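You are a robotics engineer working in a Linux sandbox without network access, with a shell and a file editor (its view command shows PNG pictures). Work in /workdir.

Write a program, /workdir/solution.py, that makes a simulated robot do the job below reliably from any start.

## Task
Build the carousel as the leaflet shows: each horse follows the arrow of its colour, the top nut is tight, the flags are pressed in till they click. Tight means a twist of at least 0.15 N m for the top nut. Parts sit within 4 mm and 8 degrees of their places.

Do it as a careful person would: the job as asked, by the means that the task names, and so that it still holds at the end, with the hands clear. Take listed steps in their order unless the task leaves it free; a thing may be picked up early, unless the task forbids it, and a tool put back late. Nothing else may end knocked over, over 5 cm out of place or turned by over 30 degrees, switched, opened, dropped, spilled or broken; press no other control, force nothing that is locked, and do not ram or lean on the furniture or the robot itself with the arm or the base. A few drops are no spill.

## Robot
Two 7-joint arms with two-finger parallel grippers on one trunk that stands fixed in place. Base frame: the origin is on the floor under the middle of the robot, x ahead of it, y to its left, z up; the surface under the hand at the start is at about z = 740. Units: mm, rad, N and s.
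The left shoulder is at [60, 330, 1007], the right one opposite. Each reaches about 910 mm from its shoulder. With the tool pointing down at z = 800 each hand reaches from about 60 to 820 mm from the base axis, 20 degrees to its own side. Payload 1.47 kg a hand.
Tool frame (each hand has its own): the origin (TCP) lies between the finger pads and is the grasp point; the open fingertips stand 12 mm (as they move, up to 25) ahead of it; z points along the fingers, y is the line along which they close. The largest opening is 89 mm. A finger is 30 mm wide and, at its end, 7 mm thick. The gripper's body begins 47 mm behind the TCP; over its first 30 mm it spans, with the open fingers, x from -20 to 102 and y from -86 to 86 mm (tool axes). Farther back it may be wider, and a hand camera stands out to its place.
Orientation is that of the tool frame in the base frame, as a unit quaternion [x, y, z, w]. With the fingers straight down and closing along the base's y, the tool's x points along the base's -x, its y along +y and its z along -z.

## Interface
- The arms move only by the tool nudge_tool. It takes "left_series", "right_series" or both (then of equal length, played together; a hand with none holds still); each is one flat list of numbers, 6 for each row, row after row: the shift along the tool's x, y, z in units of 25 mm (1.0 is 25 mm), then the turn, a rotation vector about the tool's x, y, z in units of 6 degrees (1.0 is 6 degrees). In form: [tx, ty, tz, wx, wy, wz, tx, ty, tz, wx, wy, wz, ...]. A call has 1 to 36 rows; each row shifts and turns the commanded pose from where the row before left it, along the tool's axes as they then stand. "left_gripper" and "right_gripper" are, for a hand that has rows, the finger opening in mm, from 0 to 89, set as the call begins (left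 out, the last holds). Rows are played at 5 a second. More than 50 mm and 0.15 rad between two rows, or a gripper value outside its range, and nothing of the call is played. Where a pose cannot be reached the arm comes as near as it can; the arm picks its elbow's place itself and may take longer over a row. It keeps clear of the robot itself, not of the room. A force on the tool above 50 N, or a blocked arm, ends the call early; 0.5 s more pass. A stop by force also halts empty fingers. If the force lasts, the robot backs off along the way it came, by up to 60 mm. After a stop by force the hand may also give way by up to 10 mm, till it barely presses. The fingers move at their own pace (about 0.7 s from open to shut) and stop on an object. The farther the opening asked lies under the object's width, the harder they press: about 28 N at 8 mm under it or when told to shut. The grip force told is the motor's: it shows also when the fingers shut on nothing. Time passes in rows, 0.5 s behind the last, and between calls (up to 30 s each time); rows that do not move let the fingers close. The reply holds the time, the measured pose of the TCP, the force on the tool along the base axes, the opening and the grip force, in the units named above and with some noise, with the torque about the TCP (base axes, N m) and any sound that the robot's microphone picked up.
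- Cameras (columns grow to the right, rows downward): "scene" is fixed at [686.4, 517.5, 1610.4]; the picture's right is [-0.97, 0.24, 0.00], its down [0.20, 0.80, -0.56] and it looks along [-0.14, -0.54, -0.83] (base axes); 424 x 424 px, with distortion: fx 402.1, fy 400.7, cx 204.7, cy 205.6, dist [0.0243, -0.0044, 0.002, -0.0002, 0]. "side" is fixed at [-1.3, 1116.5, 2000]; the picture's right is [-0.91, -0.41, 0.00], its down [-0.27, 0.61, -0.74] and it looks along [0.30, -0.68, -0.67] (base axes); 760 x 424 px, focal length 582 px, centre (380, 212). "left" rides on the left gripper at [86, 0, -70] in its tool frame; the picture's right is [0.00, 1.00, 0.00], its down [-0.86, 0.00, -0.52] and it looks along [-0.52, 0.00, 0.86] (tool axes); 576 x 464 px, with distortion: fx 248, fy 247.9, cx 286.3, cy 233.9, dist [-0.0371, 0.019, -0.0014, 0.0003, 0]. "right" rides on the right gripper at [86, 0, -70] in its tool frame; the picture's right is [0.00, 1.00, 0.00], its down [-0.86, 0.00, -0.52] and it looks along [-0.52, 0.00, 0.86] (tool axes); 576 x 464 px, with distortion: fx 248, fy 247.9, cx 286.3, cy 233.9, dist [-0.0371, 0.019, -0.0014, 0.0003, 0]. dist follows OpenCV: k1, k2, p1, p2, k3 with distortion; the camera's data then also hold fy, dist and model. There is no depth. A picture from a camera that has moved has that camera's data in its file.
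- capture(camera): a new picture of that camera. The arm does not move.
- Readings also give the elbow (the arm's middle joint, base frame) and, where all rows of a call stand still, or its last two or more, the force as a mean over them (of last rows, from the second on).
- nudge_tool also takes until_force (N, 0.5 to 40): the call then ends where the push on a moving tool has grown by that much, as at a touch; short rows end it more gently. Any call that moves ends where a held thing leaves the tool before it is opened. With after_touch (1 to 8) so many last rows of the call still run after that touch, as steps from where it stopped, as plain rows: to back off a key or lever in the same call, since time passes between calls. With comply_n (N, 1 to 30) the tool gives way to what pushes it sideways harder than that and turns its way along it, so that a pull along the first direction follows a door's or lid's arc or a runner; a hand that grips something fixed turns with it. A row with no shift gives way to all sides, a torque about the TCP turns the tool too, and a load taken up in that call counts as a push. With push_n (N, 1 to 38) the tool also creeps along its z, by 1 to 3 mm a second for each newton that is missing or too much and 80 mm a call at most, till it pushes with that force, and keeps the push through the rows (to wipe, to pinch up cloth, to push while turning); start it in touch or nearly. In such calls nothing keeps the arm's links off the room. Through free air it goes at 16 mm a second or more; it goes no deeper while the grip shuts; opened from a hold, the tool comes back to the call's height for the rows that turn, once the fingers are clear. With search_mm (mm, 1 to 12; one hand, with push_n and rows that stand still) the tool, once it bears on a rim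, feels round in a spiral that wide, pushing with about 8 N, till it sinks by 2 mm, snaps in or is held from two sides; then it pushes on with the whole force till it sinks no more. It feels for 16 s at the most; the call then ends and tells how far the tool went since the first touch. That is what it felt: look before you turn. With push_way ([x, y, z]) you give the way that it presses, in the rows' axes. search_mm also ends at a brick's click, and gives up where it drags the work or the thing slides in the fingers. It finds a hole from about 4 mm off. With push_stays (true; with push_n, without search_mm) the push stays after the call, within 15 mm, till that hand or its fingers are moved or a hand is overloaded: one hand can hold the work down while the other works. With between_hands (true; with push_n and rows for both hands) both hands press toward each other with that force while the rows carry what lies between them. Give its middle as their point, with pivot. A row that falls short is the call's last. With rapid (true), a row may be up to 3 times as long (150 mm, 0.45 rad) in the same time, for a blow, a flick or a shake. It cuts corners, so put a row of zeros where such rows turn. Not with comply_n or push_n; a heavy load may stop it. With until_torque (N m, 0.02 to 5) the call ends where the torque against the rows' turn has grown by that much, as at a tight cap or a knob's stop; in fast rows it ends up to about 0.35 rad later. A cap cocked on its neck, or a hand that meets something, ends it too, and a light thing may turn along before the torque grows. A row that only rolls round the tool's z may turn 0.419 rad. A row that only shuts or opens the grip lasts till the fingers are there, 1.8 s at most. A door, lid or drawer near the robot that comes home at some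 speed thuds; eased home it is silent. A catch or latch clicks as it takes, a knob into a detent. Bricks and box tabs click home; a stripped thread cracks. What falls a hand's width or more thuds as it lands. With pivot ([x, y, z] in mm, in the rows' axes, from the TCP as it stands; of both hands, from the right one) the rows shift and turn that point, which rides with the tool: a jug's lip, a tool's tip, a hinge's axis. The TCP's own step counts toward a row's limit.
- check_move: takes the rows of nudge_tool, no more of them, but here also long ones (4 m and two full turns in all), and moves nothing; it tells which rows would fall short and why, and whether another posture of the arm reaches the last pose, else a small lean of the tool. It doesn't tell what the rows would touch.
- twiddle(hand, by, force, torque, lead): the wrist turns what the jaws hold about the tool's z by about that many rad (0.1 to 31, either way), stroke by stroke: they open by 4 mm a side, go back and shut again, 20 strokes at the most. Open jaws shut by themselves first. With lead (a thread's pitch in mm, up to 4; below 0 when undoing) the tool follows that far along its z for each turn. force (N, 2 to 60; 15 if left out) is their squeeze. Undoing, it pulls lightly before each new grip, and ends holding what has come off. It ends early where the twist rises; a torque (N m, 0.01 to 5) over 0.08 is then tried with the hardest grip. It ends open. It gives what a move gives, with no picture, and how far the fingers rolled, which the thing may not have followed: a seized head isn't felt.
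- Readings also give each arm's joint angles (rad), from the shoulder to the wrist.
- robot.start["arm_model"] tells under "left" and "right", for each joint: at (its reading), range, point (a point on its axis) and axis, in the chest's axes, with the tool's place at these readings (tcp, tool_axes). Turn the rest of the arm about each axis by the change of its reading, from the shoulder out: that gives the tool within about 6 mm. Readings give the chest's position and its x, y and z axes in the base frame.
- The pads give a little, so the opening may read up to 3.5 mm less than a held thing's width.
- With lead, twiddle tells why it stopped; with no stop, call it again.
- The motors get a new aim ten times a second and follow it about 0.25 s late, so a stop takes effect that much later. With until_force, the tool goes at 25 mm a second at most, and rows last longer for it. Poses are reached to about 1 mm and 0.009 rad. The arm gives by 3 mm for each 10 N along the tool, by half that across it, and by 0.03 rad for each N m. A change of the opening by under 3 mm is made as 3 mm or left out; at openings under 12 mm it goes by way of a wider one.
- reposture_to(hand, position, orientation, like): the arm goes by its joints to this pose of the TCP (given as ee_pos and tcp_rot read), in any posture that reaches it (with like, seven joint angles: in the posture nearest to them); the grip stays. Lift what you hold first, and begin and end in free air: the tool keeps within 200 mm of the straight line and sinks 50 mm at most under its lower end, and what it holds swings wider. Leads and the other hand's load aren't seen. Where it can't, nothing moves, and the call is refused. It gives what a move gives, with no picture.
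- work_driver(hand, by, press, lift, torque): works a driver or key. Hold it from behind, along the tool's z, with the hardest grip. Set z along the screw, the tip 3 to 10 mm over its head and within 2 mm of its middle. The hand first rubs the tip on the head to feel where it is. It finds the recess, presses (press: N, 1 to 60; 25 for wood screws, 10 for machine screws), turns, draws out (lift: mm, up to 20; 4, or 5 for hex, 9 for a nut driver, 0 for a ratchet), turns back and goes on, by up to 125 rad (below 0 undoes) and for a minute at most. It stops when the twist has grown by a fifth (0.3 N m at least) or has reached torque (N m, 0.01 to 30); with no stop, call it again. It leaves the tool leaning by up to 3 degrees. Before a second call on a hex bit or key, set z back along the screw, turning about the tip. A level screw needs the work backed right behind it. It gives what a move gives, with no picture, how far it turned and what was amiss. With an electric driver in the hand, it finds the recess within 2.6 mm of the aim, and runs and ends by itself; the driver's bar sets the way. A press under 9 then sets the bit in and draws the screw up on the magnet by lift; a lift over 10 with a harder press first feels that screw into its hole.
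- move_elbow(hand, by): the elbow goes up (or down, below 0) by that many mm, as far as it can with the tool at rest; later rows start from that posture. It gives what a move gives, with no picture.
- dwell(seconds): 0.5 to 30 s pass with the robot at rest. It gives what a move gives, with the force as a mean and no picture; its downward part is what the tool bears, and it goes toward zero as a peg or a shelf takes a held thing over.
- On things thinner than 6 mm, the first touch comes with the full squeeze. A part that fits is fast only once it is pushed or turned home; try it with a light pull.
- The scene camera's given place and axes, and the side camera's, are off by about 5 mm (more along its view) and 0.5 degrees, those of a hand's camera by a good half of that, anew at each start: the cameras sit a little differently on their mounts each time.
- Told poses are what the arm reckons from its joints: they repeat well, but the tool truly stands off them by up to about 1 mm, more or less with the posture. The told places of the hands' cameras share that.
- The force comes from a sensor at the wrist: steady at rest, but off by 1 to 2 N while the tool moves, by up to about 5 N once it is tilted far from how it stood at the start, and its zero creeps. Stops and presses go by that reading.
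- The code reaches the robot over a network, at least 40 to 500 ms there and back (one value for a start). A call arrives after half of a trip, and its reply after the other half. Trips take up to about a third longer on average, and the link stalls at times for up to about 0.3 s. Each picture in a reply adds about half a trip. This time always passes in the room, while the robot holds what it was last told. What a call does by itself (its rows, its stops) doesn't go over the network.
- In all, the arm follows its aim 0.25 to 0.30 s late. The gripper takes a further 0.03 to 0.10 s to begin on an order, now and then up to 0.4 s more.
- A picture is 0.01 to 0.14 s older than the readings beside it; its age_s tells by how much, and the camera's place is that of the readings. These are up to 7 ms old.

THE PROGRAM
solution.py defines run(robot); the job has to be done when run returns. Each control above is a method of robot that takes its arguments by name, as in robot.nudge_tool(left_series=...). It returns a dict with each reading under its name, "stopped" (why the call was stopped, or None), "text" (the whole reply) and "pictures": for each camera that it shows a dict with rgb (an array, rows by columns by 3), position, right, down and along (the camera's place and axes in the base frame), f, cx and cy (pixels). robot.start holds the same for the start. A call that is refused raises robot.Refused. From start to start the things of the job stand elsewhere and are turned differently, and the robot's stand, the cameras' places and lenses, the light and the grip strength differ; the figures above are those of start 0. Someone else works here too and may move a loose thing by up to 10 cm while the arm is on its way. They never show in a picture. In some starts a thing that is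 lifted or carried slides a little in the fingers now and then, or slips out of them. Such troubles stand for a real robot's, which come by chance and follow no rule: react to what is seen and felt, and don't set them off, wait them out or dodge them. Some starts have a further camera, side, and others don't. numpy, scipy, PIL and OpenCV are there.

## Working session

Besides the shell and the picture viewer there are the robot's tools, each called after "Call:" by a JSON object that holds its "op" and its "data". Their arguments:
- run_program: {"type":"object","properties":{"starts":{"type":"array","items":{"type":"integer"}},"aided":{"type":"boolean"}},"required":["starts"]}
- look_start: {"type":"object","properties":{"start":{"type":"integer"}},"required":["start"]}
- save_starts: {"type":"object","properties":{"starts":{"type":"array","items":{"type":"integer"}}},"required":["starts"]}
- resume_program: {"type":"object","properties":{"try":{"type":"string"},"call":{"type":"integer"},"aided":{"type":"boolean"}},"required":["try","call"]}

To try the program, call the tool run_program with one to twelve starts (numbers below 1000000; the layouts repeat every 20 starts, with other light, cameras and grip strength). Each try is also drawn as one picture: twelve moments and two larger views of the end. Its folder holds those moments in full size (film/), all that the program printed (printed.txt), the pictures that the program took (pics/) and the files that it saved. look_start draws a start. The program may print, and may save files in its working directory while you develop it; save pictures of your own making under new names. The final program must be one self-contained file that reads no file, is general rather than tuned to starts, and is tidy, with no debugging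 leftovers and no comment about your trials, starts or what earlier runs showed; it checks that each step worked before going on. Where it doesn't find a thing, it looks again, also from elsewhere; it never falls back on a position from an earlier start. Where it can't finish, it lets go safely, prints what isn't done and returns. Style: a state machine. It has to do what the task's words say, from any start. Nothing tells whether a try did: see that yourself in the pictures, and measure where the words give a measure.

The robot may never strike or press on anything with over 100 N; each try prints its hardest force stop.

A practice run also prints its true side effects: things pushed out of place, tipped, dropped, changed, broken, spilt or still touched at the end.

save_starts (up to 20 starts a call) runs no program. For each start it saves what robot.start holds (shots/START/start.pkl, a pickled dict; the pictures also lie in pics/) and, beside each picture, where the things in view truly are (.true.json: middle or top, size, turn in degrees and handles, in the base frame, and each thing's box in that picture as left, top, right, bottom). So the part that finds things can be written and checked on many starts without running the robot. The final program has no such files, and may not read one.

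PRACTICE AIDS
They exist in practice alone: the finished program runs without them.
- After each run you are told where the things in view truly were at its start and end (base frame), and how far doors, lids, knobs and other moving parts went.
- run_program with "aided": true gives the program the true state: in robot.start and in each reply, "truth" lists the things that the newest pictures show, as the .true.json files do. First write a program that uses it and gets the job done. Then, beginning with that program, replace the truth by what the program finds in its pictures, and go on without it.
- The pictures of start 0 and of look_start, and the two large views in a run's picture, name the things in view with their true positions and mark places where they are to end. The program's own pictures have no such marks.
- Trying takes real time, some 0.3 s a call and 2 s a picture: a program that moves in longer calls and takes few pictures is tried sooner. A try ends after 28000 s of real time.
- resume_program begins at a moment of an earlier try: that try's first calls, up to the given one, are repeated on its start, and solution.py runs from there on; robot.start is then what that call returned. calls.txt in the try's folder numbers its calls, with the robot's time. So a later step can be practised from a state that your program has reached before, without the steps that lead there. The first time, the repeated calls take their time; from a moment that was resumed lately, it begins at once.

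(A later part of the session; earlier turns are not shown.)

```bash
cd /workdir; ls; ls dev runs; cat dev/lib0.py; cat dev/lib1.py
```

```text
dev
pics
runs
shots
show.py
solution.py
start0
v
dev:
cal1.py
cal_r0.npy
e1.py
e10.py
e2.py
e3.py
e4.py
e5.py
e6.py
e7.py
e8.py
e9.py
geo.py
lib0.py
lib1.py
m1.py
st12.py
tile.py

runs:
002_start0
003_start0
004_start0
005_start12
006_start12
007_start12
008_start12
009_start12
010_start12
011_start12
import numpy as np, cv2, pickle
from scipy.spatial.transform import Rotation as Rot
DOWN=np.array([[-1.,0,0],[0,1,0],[0,0,-1]])
def Rz(a): return Rot.from_euler('z',a,degrees=True).as_matrix()
def Ry(a): return Rot.from_euler('y',a,degrees=True).as_matrix()
def Rx(a): return Rot.from_euler('x',a,degrees=True).as_matrix()
class Bot:
    def __init__(s,robot):
        s.r=robot; s.last=robot.start
    def pose(s,h):
        return np.array(s.last[h+'_ee_pos'],float),Rot.from_quat(s.last[h+'_tcp_rot']).as_matrix()
    def rows(s,p0,R0,p1,R1,step=30,turn=0.13):
        rv=Rot.from_matrix(R0.T@R1).as_rotvec()
        n=max(1,int(np.ceil(max(np.linalg.norm(p1-p0)/step,np.linalg.norm(rv)/turn))))
        out=[]
        for i in range(n):
            R=R0@Rot.from_rotvec(rv*i/n).as_matrix()
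            out.append(list(R.T@(p1-p0)/n/25)+list(np.degrees(rv)/n/6))
        return out
    def play(s,h,rows,grip=None,**k):
        for i in range(0,len(rows),36):
            a={h+'_series':[float(x) for r in rows[i:i+36] for x in r]}
            if grip is not None: a[h+'_gripper']=grip
            s.last=s.r.nudge_tool(**a,**k)
            if s.last['stopped']: print('STOP',s.last['stopped']); break
        return s.last
    def go(s,h,p,R=None,grip=None,step=30,turn=0.13,hold=0,**k):
        p0,R0=s.pose(h)
        if R is None: R=R0
        s.play(h,s.rows(p0,R0,np.array(p,float),R,step,turn)+[[0]*6]*hold,grip,**k)
        p1,R1=s.pose(h)
        print(h,'t',s.last['time_s'],'go',np.round(p,1),'err',np.round(p1-p,1),np.round(np.degrees(Rot.from_matrix(R1@R.T).as_rotvec()),2),'F',s.last[h+'_contact_force'],'M',s.last[h+'_moment'],'op',s.last[h+'_opening'],s.last[h+'_grip_force'],'q',s.last[h+'_joint angles'],list(s.last.get('pictures',{})))
        return s.last
    def grip(s,h,w):
        s.play(h,[[0]*6]*2,w); print(h,'grip',w,s.last[h+'_opening'],s.last[h+'_grip_force'],s.last[h+'_contact_force'])
    def cap(s,c):
        r=s.r.capture(camera=c); s.last=r if 'left_ee_pos' in r else s.last
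        return r['pictures'][c]
from scipy.optimize import least_squares
class Kin:
    def __init__(s,start,h):
        m=start['arm_model'][h]; s.at=np.array(m['at']); s.rng=np.array(m['range']); s.pt=np.array(m['point'])+start['chest position']
        s.ax=np.array(m['axis']); s.ax/=np.linalg.norm(s.ax,axis=1)[:,None]; s.tcp=np.array(m['tcp'])+start['chest position']; s.R=Rot.from_matrix(np.array(m['tool_axes']).T).as_matrix(); s.h=h
    def fk(s,q):
        R=np.eye(3);t=np.zeros(3);pts=[]
        Rs=Rot.from_rotvec(s.ax*(q-s.at)[:,None]).as_matrix()
        for i in range(7):
            pts.append(R@s.pt[i]+t)
            t=t+R@(s.pt[i]-Rs[i]@s.pt[i]); R=R@Rs[i]
        return R@s.tcp+t,R@s.R,np.array(pts)
    def ik(s,p,R,q3=0.):
        az=np.arctan2(p[1]-s.pt[0][1],p[0]-s.pt[0][0])*s.ax[0][2]
        best=None
        for q7 in(-2,0,2):
            def f(q):
                a,b,_=s.fk(q); return np.r_[(a-p)/100,Rot.from_matrix(b@R.T).as_rotvec(),0.05*(q[2]-q3)]
            r=least_squares(f,[az,0.1,q3,1.9,0,1.2,q7],bounds=(s.rng[:,0]+.03,s.rng[:,1]-.03))
            if best is None or r.cost<best.cost: best=r
        return best.x,np.linalg.norm(best.fun[:6])
def repo(b,h,p,R,q3=0.):
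    q,e=Kin(b.r.start if 'arm_model' in b.r.start else START,h).ik(np.array(p,float),R,q3)
    b.last=b.r.reposture_to(hand=h,position=[float(x) for x in p],orientation=[float(x) for x in Rot.from_matrix(R).as_quat()],like=[float(x) for x in q])
    print('repo',h,b.last['time_s'],p,np.round(q,2),round(e,4),b.last[h+'_joint angles'],b.last[h+'_ee_pos'],b.last[h+'_elbow'],b.last['stopped'])
def look(b,h,target,dist,az,el,mode='go'):
    # camera looks at target from azimuth az (direction from the target to the camera), el = tilt from straight down
    R=Rz(az-180)@Ry(-(el-31.2))@DOWN
    along=R@np.array([-0.518,0,0.855]); c=np.array(target)-along*dist
    p=c-R@np.array([86,0,-70.])
    if mode=='go': b.go(h,p,R); print('   elbow',b.last[h+'_elbow'])
    else: repo(b,h,np.round(p,1),R)
    return b.cap(h)
class Arm:
    def __init__(s,b,h):
        s.b=b;s.h=h;s.sync()
    def sync(s): s.p,s.R=s.b.pose(s.h)
    def go(s,p,R=None,grip=None,step=30,turn=0.13,hold=0,say=True,**k):
        R=s.R if R is None else R; p=np.array(p,float)
        l=s.b.play(s.h,s.b.rows(s.p,s.R,p,R,step,turn)+[[0]*6]*hold,grip,**k)
        s.p,s.R=p,R
        if say: s.say()
        if l['stopped']: s.sync()
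        return l
    def say(s):
        p1,R1=s.b.pose(s.h);l=s.b.last;h=s.h
        print(h[0],l['time_s'],np.round(s.p,1),'err',np.round(p1-s.p,1),np.round(np.degrees(Rot.from_matrix(R1@s.R.T).as_rotvec()),2),'F',l[h+'_contact_force'],'M',l[h+'_moment'],'op',l[h+'_opening'],l[h+'_grip_force'],'el',l[h+'_elbow'])
    def repo(s,p,R,q3=0.):
        repo(s.b,s.h,p,R,q3); s.p=np.array(p,float); s.R=R
    def cap(s): return s.b.cap(s.h)
def extra(l):
    return [x for x in l['text'].split('\n') if not x.startswith(('left_','right_','chest','time_s'))]
def KD(p): return np.array([[p['f'],0,p['cx']],[0,p.get('fy',p['f']),p['cy']],[0,0,1.]]),np.array(p.get('dist',[0]*5),float)
def Rm(p): return np.stack([p['right'],p['down'],p['along']],1)
def proj(p,X):
    K,D=KD(p); c=(np.array(X,float).reshape(-1,3)-p['position'])@Rm(p)
    return cv2.projectPoints(c,np.zeros(3),np.zeros(3),K,D)[0].reshape(-1,2)
def ortho(p,z,x0,x1,y0,y1,s):
    xs=np.arange(x1,x0,-1/s); ys=np.arange(y1,y0,-1/s)
    Y,X=np.meshgrid(ys,xs)
    uv=proj(p,np.stack([X,Y,X*0+z],-1)).reshape(*X.shape,2).astype(np.float32)
    return cv2.remap(p['rgb'],uv[...,0],uv[...,1],cv2.INTER_CUBIC)
def hole(p,X):
    c=np.array(X,float)
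    for it,rad in enumerate((9,6,6)):
        s=5;o=ortho(p,c[2],c[0]-rad,c[0]+rad,c[1]-rad,c[1]+rad,s).astype(float).max(2)
        xs=np.arange(c[0]+rad,c[0]-rad,-1/s); ys=np.arange(c[1]+rad,c[1]-rad,-1/s)
        bg=np.percentile(o,75);w=np.clip((bg*0.8-o)/(bg*0.5),0,1)
        if w.sum()<100: return None
        c=np.array([w.sum(1)@xs/w.sum(),w.sum(0)@ys/w.sum(),c[2]])
    return proj(p,c)[0],(o<(bg+o.min())/2).sum()/25
def corr(p,d):
    q=dict(p);R=Rm(p);q['position']=p['position']+R@d[:3];R=R@Rot.from_rotvec(d[3:6]).as_matrix()
    q['right'],q['down'],q['along']=R.T;return q
def calib(P):
    obs=[]
    for i,p in enumerate(P):
        for k in range(6):
            X=[598+53*np.cos(k*np.pi/3),20+53*np.sin(k*np.pi/3),767]
            uv=proj(p,X)[0]
            if not(10<uv[0]<566 and 10<uv[1]<270): continue
            h=hole(p,X)
            if h and 20<h[1]<60: obs.append((i,k,*h))
    def res(v):
        Q=[corr(p,v[:6]) for p in P]
        return np.r_[np.concatenate([proj(Q[i],[v[6]+53*np.cos(k*np.pi/3+v[9]),v[7]+53*np.sin(k*np.pi/3+v[9]),v[8]])[0]-uv for i,k,uv,a in obs]),v[:3]/3*0.1,v[3:6]/0.005*0.1]
    r=least_squares(res,[0,0,0,0,0,0,598,20,767,0],loss='cauchy',f_scale=0.25)
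    print('cal',r.x.round(4).tolist(),len(obs),np.median(np.abs(r.fun)).round(3))
    return r.x
def ik2(k,p,R,qnow):
    out=1 if k.h=='left' else -1
    S=k.pt[0]; d=p-S; az=np.arctan2(d[1],d[0]); nrm=np.array([-np.sin(az),np.cos(az),0])*out
    for sw in (0,30,60,90,120):
        best=None
        for q7 in(-2,0,2):
          for dq in ((0,) if sw==0 else (-.7,.7)):
            def f(q):
                a,b,P=k.fk(q); return np.r_[(a-p)/100,Rot.from_matrix(b@R.T).as_rotvec(),((P[3]-S)@nrm-sw)/1000]
            r=least_squares(f,[az*k.ax[0][2]-dq,0.2,dq,1.9,0,1.2,q7],bounds=(k.rng[:,0]+.1,k.rng[:,1]-.1),max_nfev=40)
            if np.linalg.norm(r.fun[:6])<1e-3 and abs(r.fun[6])<.01:
                c=np.abs(r.x[:6]-qnow[:6]).sum()+abs(r.x[2])+(r.x[6]>2.8)*10
                if best is None or c<best[0]: best=(c,r.x)
        if best and best[0]<10: return best[1]
    raise Exception('no ik')
START=None
class Arm2(Arm):
    def __init__(s,b,h):
        Arm.__init__(s,b,h)
        s.k=Kin(b.r.start if 'arm_model' in b.r.start else START,h)
    def go(s,*a,**k):
        l=Arm.go(s,*a,**k)
        x=[e for e in extra(l) if not e.startswith(('stops so','stopped in')) and 'joints allow' not in e]
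        if x: print('    >',x)
        if np.linalg.norm(s.b.pose(s.h)[0]-s.p)>3: print('resync'); s.sync()
        return l
    def to(s,p,R):
        b=s.b;h=s.h;p=np.array(p,float)
        q=ik2(s.k,p,R,np.array(b.last[h+'_joint angles']))
        b.last=b.r.reposture_to(hand=h,position=[float(x) for x in p],orientation=[float(x) for x in Rot.from_matrix(R).as_quat()],like=[float(x) for x in q])
        s.p,s.R=p,R; s.say(); print('    q',b.last[h+'_joint angles'],b.last['stopped'] or '')
    def fine(s,p,R,n=3,tol=0.25):
        for i in range(n):
            m,Rm_=s.b.pose(s.h)
            if i and np.linalg.norm((m-p)[:2])<tol: break
            if i==0: s.go(p,R)
            else: s.go(s.p+0.8*(p-m),R)
    def grip(s,w): s.go(s.p,grip=w,hold=1)
```

```bash
cd /workdir; cat dev/geo.py dev/tile.py; cat dev/e10.py; cat dev/e6.py | head -150; ls start0/pics shots/0 shots/0/pics
```

```text
import json,numpy as np,cv2,pickle
from scipy.spatial.transform import Rotation as Rot
def load(f):
    d=json.load(open(f.replace('.png','.json'))); 
    d['rgb']=cv2.imread(f)[...,::-1].copy()
    for k in('position','right','down','along'): d[k]=np.array(d[k],float)
    return d
def KD(p): return np.array([[p['f'],0,p['cx']],[0,p.get('fy',p['f']),p['cy']],[0,0,1.]]),np.array(p.get('dist',[0]*5),float)
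def Rm(p): return np.stack([p['right'],p['down'],p['along']],1)
def ray(p,uv):
    K,D=KD(p); n=cv2.undistortPoints(np.array(uv,float).reshape(-1,1,2),K,D).reshape(-1,2)
    return (np.c_[n,np.ones(len(n))]@Rm(p).T)
def onz(p,uv,z):
    r=ray(p,uv); return p['position']+r*((z-p['position'][2])/r[:,2])[:,None]
def proj(p,X):
    K,D=KD(p); c=(np.array(X,float).reshape(-1,3)-p['position'])@Rm(p)
    return cv2.projectPoints(c,np.zeros(3),np.zeros(3),K,D)[0].reshape(-1,2)
def tri(obs):
    A=np.zeros((3,3));b=np.zeros(3)
    for p,uv in obs:
        r=ray(p,uv)[0];r/=np.linalg.norm(r);M=np.eye(3)-np.outer(r,r);A+=M;b+=M@p['position']
    return np.linalg.solve(A,b)
def ortho(p,z,x0,x1,y0,y1,s):
    xs=np.arange(x1,x0,-1/s); ys=np.arange(y1,y0,-1/s)
    Y,X=np.meshgrid(ys,xs)
    uv=proj(p,np.stack([X,Y,X*0+z],-1)).reshape(*X.shape,2).astype(np.float32)
    return cv2.remap(p['rgb'],uv[...,0],uv[...,1],cv2.INTER_CUBIC)
import sys,cv2,numpy as np
# tile.py out scale cols files... (rot180 for hand cams)
out,sc,cols=sys.argv[1],float(sys.argv[2]),int(sys.argv[3])
ims=[]
for f in sys.argv[4:]:
    crop=None
    if ':' in f: f,c=f.split(':'); crop=list(map(int,c.split(',')))
    i=cv2.imread(f)
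    if crop: i=i[crop[1]:crop[3],crop[0]:crop[2]]
    if 'left' in f or 'right' in f: i=i[::-1,::-1]
    i=cv2.resize(np.ascontiguousarray(i),None,fx=sc,fy=sc,interpolation=cv2.INTER_CUBIC)
    cv2.putText(i,f.split('/')[-1],(3,14),0,0.5,(0,255,255),1)
    ims.append(i)
H=max(i.shape[0] for i in ims);W=max(i.shape[1] for i in ims)
ims=[cv2.copyMakeBorder(i,0,H-i.shape[0],0,W-i.shape[1],0) for i in ims]
while len(ims)%cols: ims.append(ims[0]*0)
cv2.imwrite(out,np.vstack([np.hstack(ims[r:r+cols]) for r in range(0,len(ims),cols)]))
def run(robot):
    b=Bot(robot); L=Arm2(b,'left'); R=Arm2(b,'right')
    c=np.array([597.5,18.9])
    def yaw(): 
        M=b.pose('right')[1]; return np.degrees(np.arctan2(-M[1,0],-M[0,0]))
    def tr():
        l=robot.capture(camera='right'); return {t['name'][-4:]:(t['centre'],t['yaw']) for t in l['truth'] if t['name'] in('top nut','canopy disc')}
    def roll(deg,step,lead=0,see=True,**k):
        n=int(np.ceil(abs(deg)/step)); l=b.play('right',[[0,0,lead*deg/360/n/25,0,0,deg/n/6]]*n,**k); R.sync()
        if see: print(l['time_s'],k,R.p,'F',l['right_contact_force'],'M',l['right_moment'][2],'yaw',round(yaw(),1),l['right_opening'],tr(),[e for e in extra(l) if 'allow' not in e])
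        return l
    roll(200,22,1.25); z=941.8+3-200/360*1.25
    def regrip(z):
        R.go(R.p,grip=40,hold=1,say=False); R.go(np.r_[c,z+3],say=False)
        roll(-((10-yaw())%360),23,see=False)
        R.go(np.r_[c,z],Rz(10)@DOWN,say=False); R.go(R.p,grip=0,hold=1,say=False)
    for i in range(6):
        regrip(z); roll(310,22,1.25); z-=310/360*1.25
    regrip(z)
    for i in range(20):
        l=roll(15,3,push_n=20)
        if l['right_moment'][2]>0.3: break
def run(robot):
    b=Bot(robot); L=Arm2(b,'left'); R=Arm2(b,'right')
    c=np.array([597.6,18.7]); cl=np.array([597.0,20.3]); D=Rz(-90)@DOWN; off=np.r_[c-[598,20],0]
    R.to(np.r_[c,1030],D)
    R.fine(np.r_[c,1020],D)
    R.go(np.r_[R.p[:2],875],until_force=5,step=5)
    R.grip(44); R.go(R.p+[0,0,90])
    for nm,xy,zt,zb,seat in(('disc',(663,-185),796,761,856),('roof',(503,-165),804,749,864),('nut',(488,-290),777,749,906)):
        print('=====',nm)
        R.to(np.r_[xy,900]+off,D); R.grip(40)
        R.fine(np.r_[xy,zt]+off,D); R.cap(); R.grip(0); R.cap()
        R.go(R.p+[0,0,30],step=10); R.go(np.r_[xy[0],xy[1]+20,925+zt-zb]); R.go(np.r_[c,930+zt-zb]); R.fine(np.r_[c,924+zt-zb],D); R.cap()
        R.go(np.r_[R.p[:2],seat-4+zt-zb],until_force=4,step=3); R.cap()
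        if nm!='nut':
            R.grip(40); R.go(R.p+[0,0,60]); R.cap()
    b.cap('scene')
shots/0:
pics
start.pkl

shots/0/pics:
000_left.json
000_left.png
000_left.true.json
000_right.json
000_right.png
000_right.true.json
000_scene.json
000_scene.png
000_scene.true.json
000_side.json
000_side.png
000_side.true.json

start0/pics:
000_left.json
000_left.png
000_right.json
000_right.png
000_scene.json
000_scene.png
000_side.json
000_side.png
```

View /workdir/start0/pics/000_scene.png

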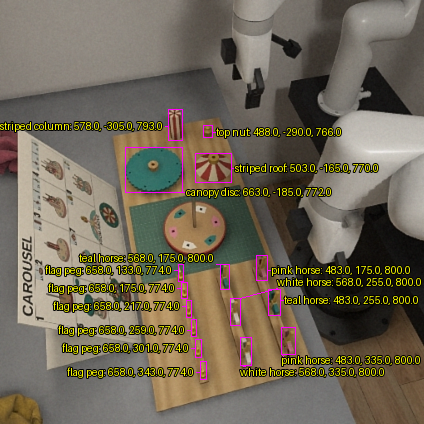

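```bash
cd /workdir; cat dev/e7.py; cat dev/e8.py; cat dev/e9.py; cat dev/e5.py; ls v; cat shots/0/pics/000_scene.true.json | head -60; tail -30 runs/007_start12/calls.txt | cut -c1-200
```

```text
def run(robot):
    b=Bot(robot); L=Arm2(b,'left'); R=Arm2(b,'right')
    for i in range(5):
        b.last=l=robot.twiddle(hand='right',by=12.5,lead=1.25,force=15)
        R.sync(); R.say(); print(extra(l),[k for k in l if not k.startswith(('left_','right_','chest'))],l['right_joint angles'],l['right_tcp_rot'])
        R.cap()
        if l['stopped']: break
def run(robot):
    b=Bot(robot); L=Arm2(b,'left'); R=Arm2(b,'right')
    c=np.array([597.5,18.9]); psi=-90
    def yaw(): 
        M=b.pose('right')[1]; return np.degrees(np.arctan2(-M[1,0],-M[0,0]))
    def roll(deg,step,**k):
        n=int(np.ceil(abs(deg)/step)); l=b.play('right',[[0,0,0,0,0,deg/n/6]]*n,**k); R.sync(); R.say(); print('   yaw',round(yaw(),1),l['right_joint angles'][6],[e for e in extra(l) if 'allow' not in e]); return l
    z=None
    for i in range(9):
        l=roll(210 if i==0 else 310,12,push_n=10,until_torque=0.2)
        if l['stopped']:
            b.last=robot.dwell(seconds=1); R.say()
            l=roll(20,1,push_n=15,until_torque=0.1)
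            b.last=robot.dwell(seconds=1); R.say()
            break
        z=R.p[2]; R.grip(33); R.sync()
        back=(10-yaw())%360
        roll(-back,23)
        R.go(np.r_[c,z+0.5],Rz(10)@DOWN); R.grip(0); R.sync()
    R.grip(40); R.go(R.p+[0,0,50]); R.cap()
def run(robot):
    b=Bot(robot); L=Arm2(b,'left'); R=Arm2(b,'right')
    def yaw(): 
        M=b.pose('right')[1]; return np.degrees(np.arctan2(-M[1,0],-M[0,0]))
    def disc():
        p=corr(R.cap(),np.array([1.8732, -0.5747, -2.408, -0.0002, 0.0014, -0.0057]))
        a=np.radians(np.arange(0,360,0.5)); out=[]
        for r,z in((64,864),(42,872)):
            uv=proj(p,np.c_[597.5+r*np.cos(a),19+r*np.sin(a),a*0+z]).astype(np.float32)
            g=cv2.remap(p['rgb'],uv[None,:,0],uv[None,:,1],1)[0].astype(float)
            near=np.cos(a-np.radians(yaw()+180))>0.5
            g=g[:,1] if r==42 else np.linalg.norm(g-np.median(g[near],0),axis=1)
            out.append(round(np.degrees(np.angle(((g-g[near].mean())*near*np.exp(6j*a)).sum()))/6,1))
        return out
    def roll(deg,step,**k):
        n=int(np.ceil(abs(deg)/step)); l=b.play('right',[[0,0,0,0,0,deg/n/6]]*n,**k); R.sync(); print(l['time_s'],k,R.p,'F',l['right_contact_force'],'M',l['right_moment'],'yaw',round(yaw(),1),l['right_opening'],disc(),[e for e in extra(l) if 'allow' not in e]); return l
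    print(disc())
    for f in (10,10,10,10,20,20,20,20,30,30,30,30):
        roll(10,2,push_n=f)
        if b.last['right_moment'][2]>0.35: break
def run(robot):
    print('arm_model' in robot.start)
    b=Bot(robot); L=Arm2(b,'left'); R=Arm2(b,'right')
    c=np.array([597.6,18.7]); cl=np.array([597.0,20.3]); D=Rz(-90)@DOWN
    R.to(np.r_[c,1030],D)
    R.fine(np.r_[c,1020],D)
    R.go(np.r_[R.p[:2],995],until_force=4,step=3)
    if b.last['stopped']: 
        R.go(R.p,hold=5,push_n=8,search_mm=3)
    R.go(np.r_[R.p[:2],940],until_force=5,step=5)
    R.go(np.r_[R.p[:2],862],until_force=5,step=5); R.cap()
    R.grip(44); R.go(R.p+[0,0,90]); R.cap()
    R.to([450,-200,1000],D)
    off=np.r_[cl-[598,20],0]
    for p,th in (((568,255),240),((483,255),300)):
        L.to(np.r_[p,900]+off,DOWN); L.grip(20)
        L.fine(np.r_[p,856]+off,DOWN); L.cap(); L.grip(0); L.cap()
        L.go(L.p+[0,0,25],step=3); L.go(L.p+[0,0,150]);
        Rt=Rz(th-180)@DOWN; h=cl+53*np.array([np.cos(np.radians(th)),np.sin(np.radians(th))])
        L.to(np.r_[h,1040],Rt); L.go(np.r_[h,890]); L.fine(np.r_[h,879],Rt); L.cap()
        L.go(L.p+[0,0,-30],until_force=3,step=2); L.cap()
        L.go(L.p,hold=5,push_n=10,search_mm=3); L.cap()
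        L.grip(16); L.go(L.p+[0,0,40],step=10); L.cap(); L.go(L.p+[0,0,100])
a.png
b.png
{"time_s": 0.0, "things": [{"name": "striped column", "centre": [578.0, -305.0, 793.0], "size": [34.0, 34.0, 88.0], "yaw": -90.0, "tilt": 0, "foot_top_z": [749.0, 837.0], "box": [168, 109, 182, 140]}, {"name": "pink horse", "centre": [483.0, 335.0, 800.0], "size": [48.0, 8.0, 102.0], "yaw": -90.0, "tilt": 0, "foot_top_z": [749.0, 851.0], "box": [281, 327, 295, 354]}, {"name": "white horse", "centre": [568.0, 255.0, 800.0], "size": [48.0, 8.0, 102.0], "yaw": -90.0, "tilt": 0, "foot_top_z": [749.0, 851.0], "box": [230, 298, 240, 325]}, {"name": "teal horse", "centre": [483.0, 255.0, 800.0], "size": [48.0, 8.0, 102.0], "yaw": -90.0, "tilt": 0, "foot_top_z": [749.0, 851.0], "box": [268, 289, 280, 315]}, {"name": "pink horse", "centre": [483.0, 175.0, 800.0], "size": [48.0, 8.0, 102.0], "yaw": -90.0, "tilt": 0, "foot_top_z": [749.0, 851.0], "box": [256, 255, 267, 280]}, {"name": "white horse", "centre": [568.0, 335.0, 800.0], "size": [48.0, 8.0, 102.0], "yaw": -90.0, "tilt": 0, "foot_top_z": [749.0, 851.0], "box": [240, 337, 251, 365]}, {"name": "teal horse", "centre": [568.0, 175.0, 800.0], "size": [48.0, 8.0, 102.0], "yaw": -90.0, "tilt": 0, "foot_top_z": [749.0, 851.0], "box": [220, 264, 229, 289]}, {"name": "canopy disc", "centre": [663.0, -185.0, 772.0], "size": [152.0, 150.0, 23.0], "yaw": -90.0, "tilt": 0, "foot_top_z": [761.0, 784.0], "box": [125, 147, 182, 192]}, {"name": "striped roof", "centre": [503.0, -165.0, 770.0], "size": [100.0, 100.0, 42.0], "yaw": -90.0, "tilt": 0, "foot_top_z": [749.0, 791.0], "box": [195, 153, 231, 182]}, {"name": "top nut", "centre": [488.0, -290.0, 766.0], "size": [25.0, 25.0, 34.0], "yaw": 90.0, "tilt": 0, "foot_top_z": [749.0, 782.0], "box": [203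, 125, 212, 137]}, {"name": "flag peg", "centre": [658.0, 343.0, 774.0], "size": [26.0, 12.0, 45.0], "yaw": -90.0, "tilt": 0, "foot_top_z": [752.0, 797.0], "box": [200, 361, 206, 379]}, {"name": "flag peg", "centre": [658.0, 301.0, 774.0], "size": [26.0, 12.0, 45.0], "yaw": -90.0, "tilt": 0, "foot_top_z": [752.0, 797.0], "box": [195, 339, 201, 357]}, {"name": "flag peg", "centre": [658.0, 259.0, 774.0], "size": [26.0, 12.0, 45.0], "yaw": -90.0, "tilt": 0, "foot_top_z": [752.0, 797.0], "box": [191, 319, 196, 336]}, {"name": "flag peg", "centre": [658.0, 217.0, 774.0], "size": [26.0, 12.0, 45.0], "yaw": -90.0, "tilt": 0, "foot_top_z": [752.0, 797.0], "box": [186, 300, 191, 317]}, {"name": "flag peg", "centre": [658.0, 175.0, 774.0], "size": [26.0, 12.0, 45.0], "yaw": -90.0, "tilt": 0, "foot_top_z": [752.0, 797.0], "box": [181, 282, 187, 298]}, {"name": "flag peg", "centre": [658.0, 133.0, 774.0], "size": [26.0, 12.0, 45.0], "yaw": -90.0, "tilt": 0, "foot_top_z": [752.0, 797.0], "box": [178, 264, 183, 281]}]}70 94.8 s nudge_tool
71 96.4 s nudge_tool
72 98.4 s nudge_tool
73 99.2 s nudge_tool
74 100.0 s nudge_tool
75 100.8 s nudge_tool
76 100.9 s capture
77 106.2 s nudge_tool
78 106.3 s capture
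79 107.5 s nudge_tool
80 108.7 s nudge_tool
81 108.7 s capture
82 111.2 s reposture_to
83 112.2 s nudge_tool
84 113.8 s nudge_tool
85 114.6 s nudge_tool
86 115.4 s nudge_tool
87 115.5 s capture
88 116.7 s nudge_tool
89 116.8 s capture
90 118.0 s nudge_tool
91 119.7 s nudge_tool
92 122.5 s nudge_tool
93 123.3 s nudge_tool
94 124.1 s nudge_tool
95 124.9 s nudge_tool
96 125.0 s capture
97 126.7 s nudge_tool
98 126.8 s capture
99 126.8 s capture
```

View /workdir/runs/007_start12/film.png

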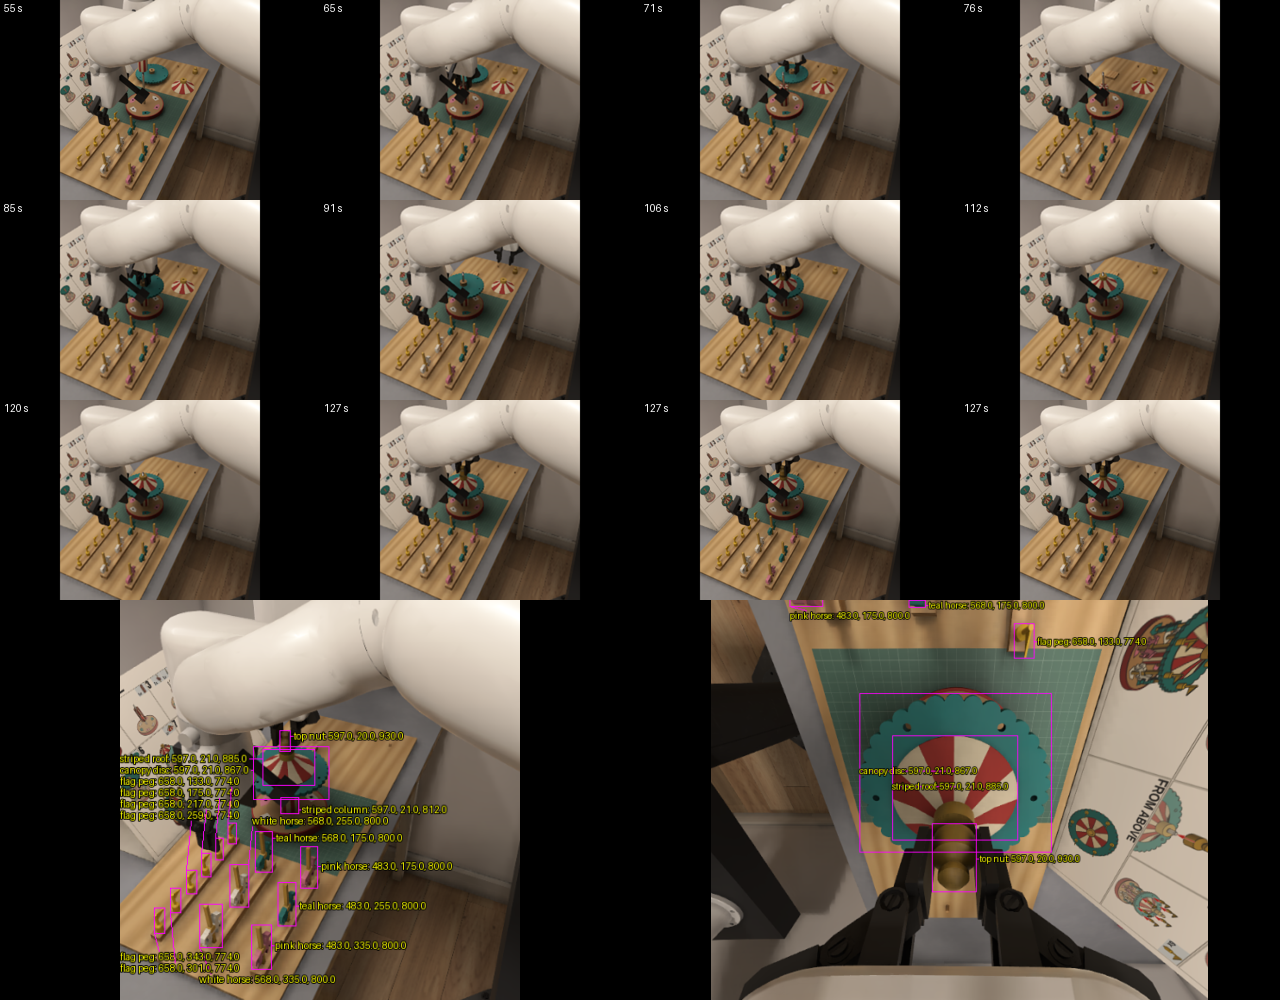

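```bash
cd /workdir; ls runs/*/pics | head -150 | tr '\n' ' '; ls runs/006_start12 runs/006_start12/film; cat runs/011_start12/printed.txt | tail -22 | cut -c1-260
```

```text
runs/002_start0/pics: 000_left.json 000_left.png 000_right.json 000_right.png 000_scene.json 000_scene.png 000_side.json 000_side.png 004_left.json 004_left.png 006_left.json 006_left.png 008_left.json 008_left.png 011_left.json 011_left.png 013_left.json 013_left.png 016_left.json 016_left.png 018_left.json 018_left.png 022_right.json 022_right.png 024_right.json 024_right.png  runs/003_start0/pics: 000_left.json 000_left.png 000_right.json 000_right.png 000_scene.json 000_scene.png 000_side.json 000_side.png 006_right.json 006_right.png 008_right.json 008_right.png 011_right.json 011_right.png 013_right.json 013_right.png 015_right.json 015_right.png 017_right.json 017_right.png 020_right.json 020_right.png 022_right.json 022_right.png 026_right.json 026_right.png 028_right.json 028_right.png 032_right.json 032_right.png 035_right.json 035_right.png 039_right.json 039_right.png 042_right.json 042_right.png 043_side.json 043_side.png  runs/004_start0/pics: 000_left.json 000_left.png 000_right.json 000_right.png 000_scene.json 000_scene.png 000_side.json 000_side.png 044_right.json 044_right.png 046_right.json 046_right.png 049_right.json 049_right.png 051_right.json 051_right.png 054_right.json 054_right.png 056_right.json 056_right.png 058_right.json 058_right.png 061_right.json 061_right.png 063_right.json 063_right.png 065_right.json 065_right.png 068_right.json 068_right.png 070_right.json 070_right.png 083_right.json 083_right.png 085_right.json 085_right.png 086_scene.json 086_scene.png 087_side.json 087_side.png  runs/005_start12/pics: 000_left.json 000_left.png 000_right.json 000_right.png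 000_scene.json 000_scene.png 000_side.json 000_side.png 003_right.json 003_right.png 006_right.json 006_right.png 008_right.json 008_right.png 011_right.json 011_right.png 015_left.json 015_left.png 017_left.json 017_left.png 020_left.json 020_left.png 022_left.json 022_left.png 025_left.json 025_left.png 027_left.json 027_left.png 029_left.json 029_left.png 034_right.json 034_right.png 039_right.json 039_right.png 041_right.json 041_right.png 044_right.json 044_right.png 047_right.json runs/006_start12:
calls.txt
film
film.png
pics
printed.txt
solution.py

runs/006_start12/film:
00_0s.png
01_12s.png
02_19s.png
03_37s.png
04_43s.png
05_55s.png
06_62s.png
07_72s.png
08_80s.png
09_96s.png
10_103s.png
11_112s.png
188.7 {} [598.1  17.5 939.1] F [0.2, -2.1, 2.2] M 0.02 yaw 59.2 24.5 {'disc': ([598.0, 18.0, 868.0], -170.0), ' nut': ([597.0, 18.0, 925.0], 137.0)} []
201.1 {} [597.7  19.2 936.5] F [-0.1, 1.0, 0.2] M 0.02 yaw 59.7 24.8 {'disc': ([597.0, 19.0, 867.0], 52.0), ' nut': ([597.0, 20.0, 924.0], -174.0)} []
211.2 {'push_n': 20} [599.   20.1 931.9] F [-4.7, -3.7, 15.3] M 0.02 yaw -5.2 24.0 {'disc': ([598.0, 21.0, 867.0], 51.0), ' nut': ([598.0, 21.0, 924.0], 157.0)} []
213.0 {'push_n': 20} [599.4  19.7 930.6] F [-3.9, -4.1, 19.4] M 0.03 yaw -20.3 24.0 {'disc': ([598.0, 21.0, 868.0], 50.0), ' nut': ([598.0, 21.0, 924.0], 141.0)} []
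214.7 {'push_n': 20} [599.3  19.6 930.4] F [-4.6, -4.1, 19.8] M 0.06 yaw -35.2 24.0 {'disc': ([598.0, 22.0, 868.0], 50.0), ' nut': ([598.0, 22.0, 923.0], 126.0)} []
216.4 {'push_n': 20} [599.2  19.4 930.2] F [-3.6, -5.1, 20.3] M 0.07 yaw -49.9 24.0 {'disc': ([598.0, 22.0, 867.0], 49.0), ' nut': ([598.0, 22.0, 923.0], 111.0)} []
218.1 {'push_n': 20} [599.2  19.4 930.1] F [-5.7, -6.2, 19.8] M 0.09 yaw -65.1 24.0 {'disc': ([598.0, 22.0, 868.0], 48.0), ' nut': ([598.0, 22.0, 923.0], 96.0)} []
219.8 {'push_n': 20} [598.8  19.3 929.9] F [-3.9, -3.9, 19.2] M 0.08 yaw -80.1 24.0 {'disc': ([598.0, 22.0, 867.0], 44.0), ' nut': ([599.0, 22.0, 923.0], 81.0)} []
221.5 {'push_n': 20} [598.7  19.6 929.7] F [-5.8, -5.7, 19.5] M 0.05 yaw -94.9 24.0 {'disc': ([599.0, 23.0, 867.0], 43.0), ' nut': ([599.0, 22.0, 923.0], 66.0)} []
223.3 {'push_n': 20} [598.7  20.2 929.5] F [-6.5, -5.6, 20.1] M 0.08 yaw -110.1 24.0 {'disc': ([599.0, 23.0, 867.0], 42.0), ' nut': ([599.0, 23.0, 923.0], 51.0)} []
225.0 {'push_n': 20} [598.5  21.  929.3] F [-6.4, -4.7, 19.6] M 0.05 yaw -124.7 24.0 {'disc': ([599.0, 24.0, 867.0], 41.0), ' nut': ([599.0, 23.0, 923.0], 36.0)} []
226.8 {'push_n': 20} [598.4  21.4 929.1] F [-6.3, -4.3, 19.8] M 0.09 yaw -139.9 24.0 {'disc': ([599.0, 24.0, 867.0], 40.0), ' nut': ([599.0, 23.0, 923.0], 21.0)} []
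228.5 {'push_n': 20} [598.4  21.5 929. ] F [-5.8, -2.4, 19.0] M 0.08 yaw -154.9 24.0 {'disc': ([600.0, 24.0, 867.0], 39.0), ' nut': ([600.0, 23.0, 923.0], 6.0)} []
230.2 {'push_n': 20} [598.5  21.9 928.9] F [-5.7, -2.6, 20.1] M 0.08 yaw -170.0 24.0 {'disc': ([600.0, 24.0, 867.0], 37.0), ' nut': ([600.0, 24.0, 923.0], -9.0)} []
232.1 {'push_n': 20} [598.9  22.5 929.1] F [-3.7, -0.7, 19.8] M 0.08 yaw 175.5 24.0 {'disc': ([600.0, 24.0, 867.0], 37.0), ' nut': ([600.0, 24.0, 923.0], -24.0)} []
233.8 {'push_n': 20} [599.1  22.7 929.1] F [-3.0, 1.2, 19.4] M 0.11 yaw 160.2 24.0 {'disc': ([600.0, 24.0, 867.0], 35.0), ' nut': ([600.0, 24.0, 923.0], -39.0)} []
235.6 {'push_n': 20} [599.4  22.9 929. ] F [-3.7, 0.3, 20.5] M 0.08 yaw 145.4 24.0 {'disc': ([600.0, 24.0, 867.0], 34.0), ' nut': ([600.0, 24.0, 923.0], -54.0)} []
237.3 {'push_n': 20} [599.4  23.2 929. ] F [-0.7, 2.2, 18.6] M 0.12 yaw 130.5 24.5 {'disc': ([600.0, 24.0, 867.0], 23.0), ' nut': ([600.0, 24.0, 923.0], -69.0)} []
239.0 {'push_n': 20} [599.7  23.2 929.1] F [-0.4, 2.2, 20.1] M 0.13 yaw 115.3 24.5 {'disc': ([600.0, 24.0, 867.0], 20.0), ' nut': ([600.0, 24.0, 923.0], -85.0)} []
240.7 {'push_n': 20} [600.1  23.2 928.9] F [-0.1, 1.7, 20.3] M 0.11 yaw 100.4 24.5 {'disc': ([600.0, 24.0, 867.0], 18.0), ' nut': ([600.0, 24.0, 923.0], -100.0)} []
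242.5 {'push_n': 20} [600.3  23.2 928.9] F [-1.1, 1.6, 20.2] M 0.09 yaw 85.5 24.5 {'disc': ([600.0, 24.0, 867.0], 17.0), ' nut': ([600.0, 24.0, 923.0], -115.0)} []
244.2 {'push_n': 20} [600.5  23.1 928.8] F [-0.7, 0.3, 20.5] M 0.1 yaw 70.3 24.5 {'disc': ([601.0, 24.0, 867.0], 7.0), ' nut': ([600.0, 24.0, 923.0], -130.0)} []
```

```bash
cd /workdir; ls runs/006_start12/pics | grep png | tr '\n' ' '; ls runs/003_start0/pics | grep png | tr '\n' ' '; python3 dev/tile.py v/a.png 1 3 runs/002_start0/pics/004_left.png runs/002_start0/pics/006_left.png runs/002_start0/pics/008_left.png runs/002_start0/pics/011_left.png runs/002_start0/pics/013_left.png runs/002_start0/pics/016_left.png runs/002_start0/pics/018_left.png runs/002_start0/pics/022_right.png runs/002_start0/pics/024_right.png; python3 dev/tile.py v/b.png 0.7 4 $(ls runs/003_start0/pics/0*_right.png | tail -14)
```

```text
048_right.png 055_right.png 059_right.png 066_left.png 068_left.png 076_left.png 078_left.png 081_left.png 084_left.png 091_left.png 093_left.png 000_left.png 000_right.png 000_scene.png 000_side.png 006_right.png 008_right.png 011_right.png 013_right.png 015_right.png 017_right.png 020_right.png 022_right.png 026_right.png 028_right.png 032_right.png 035_right.png 039_right.png 042_right.png 043_side.png 
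```

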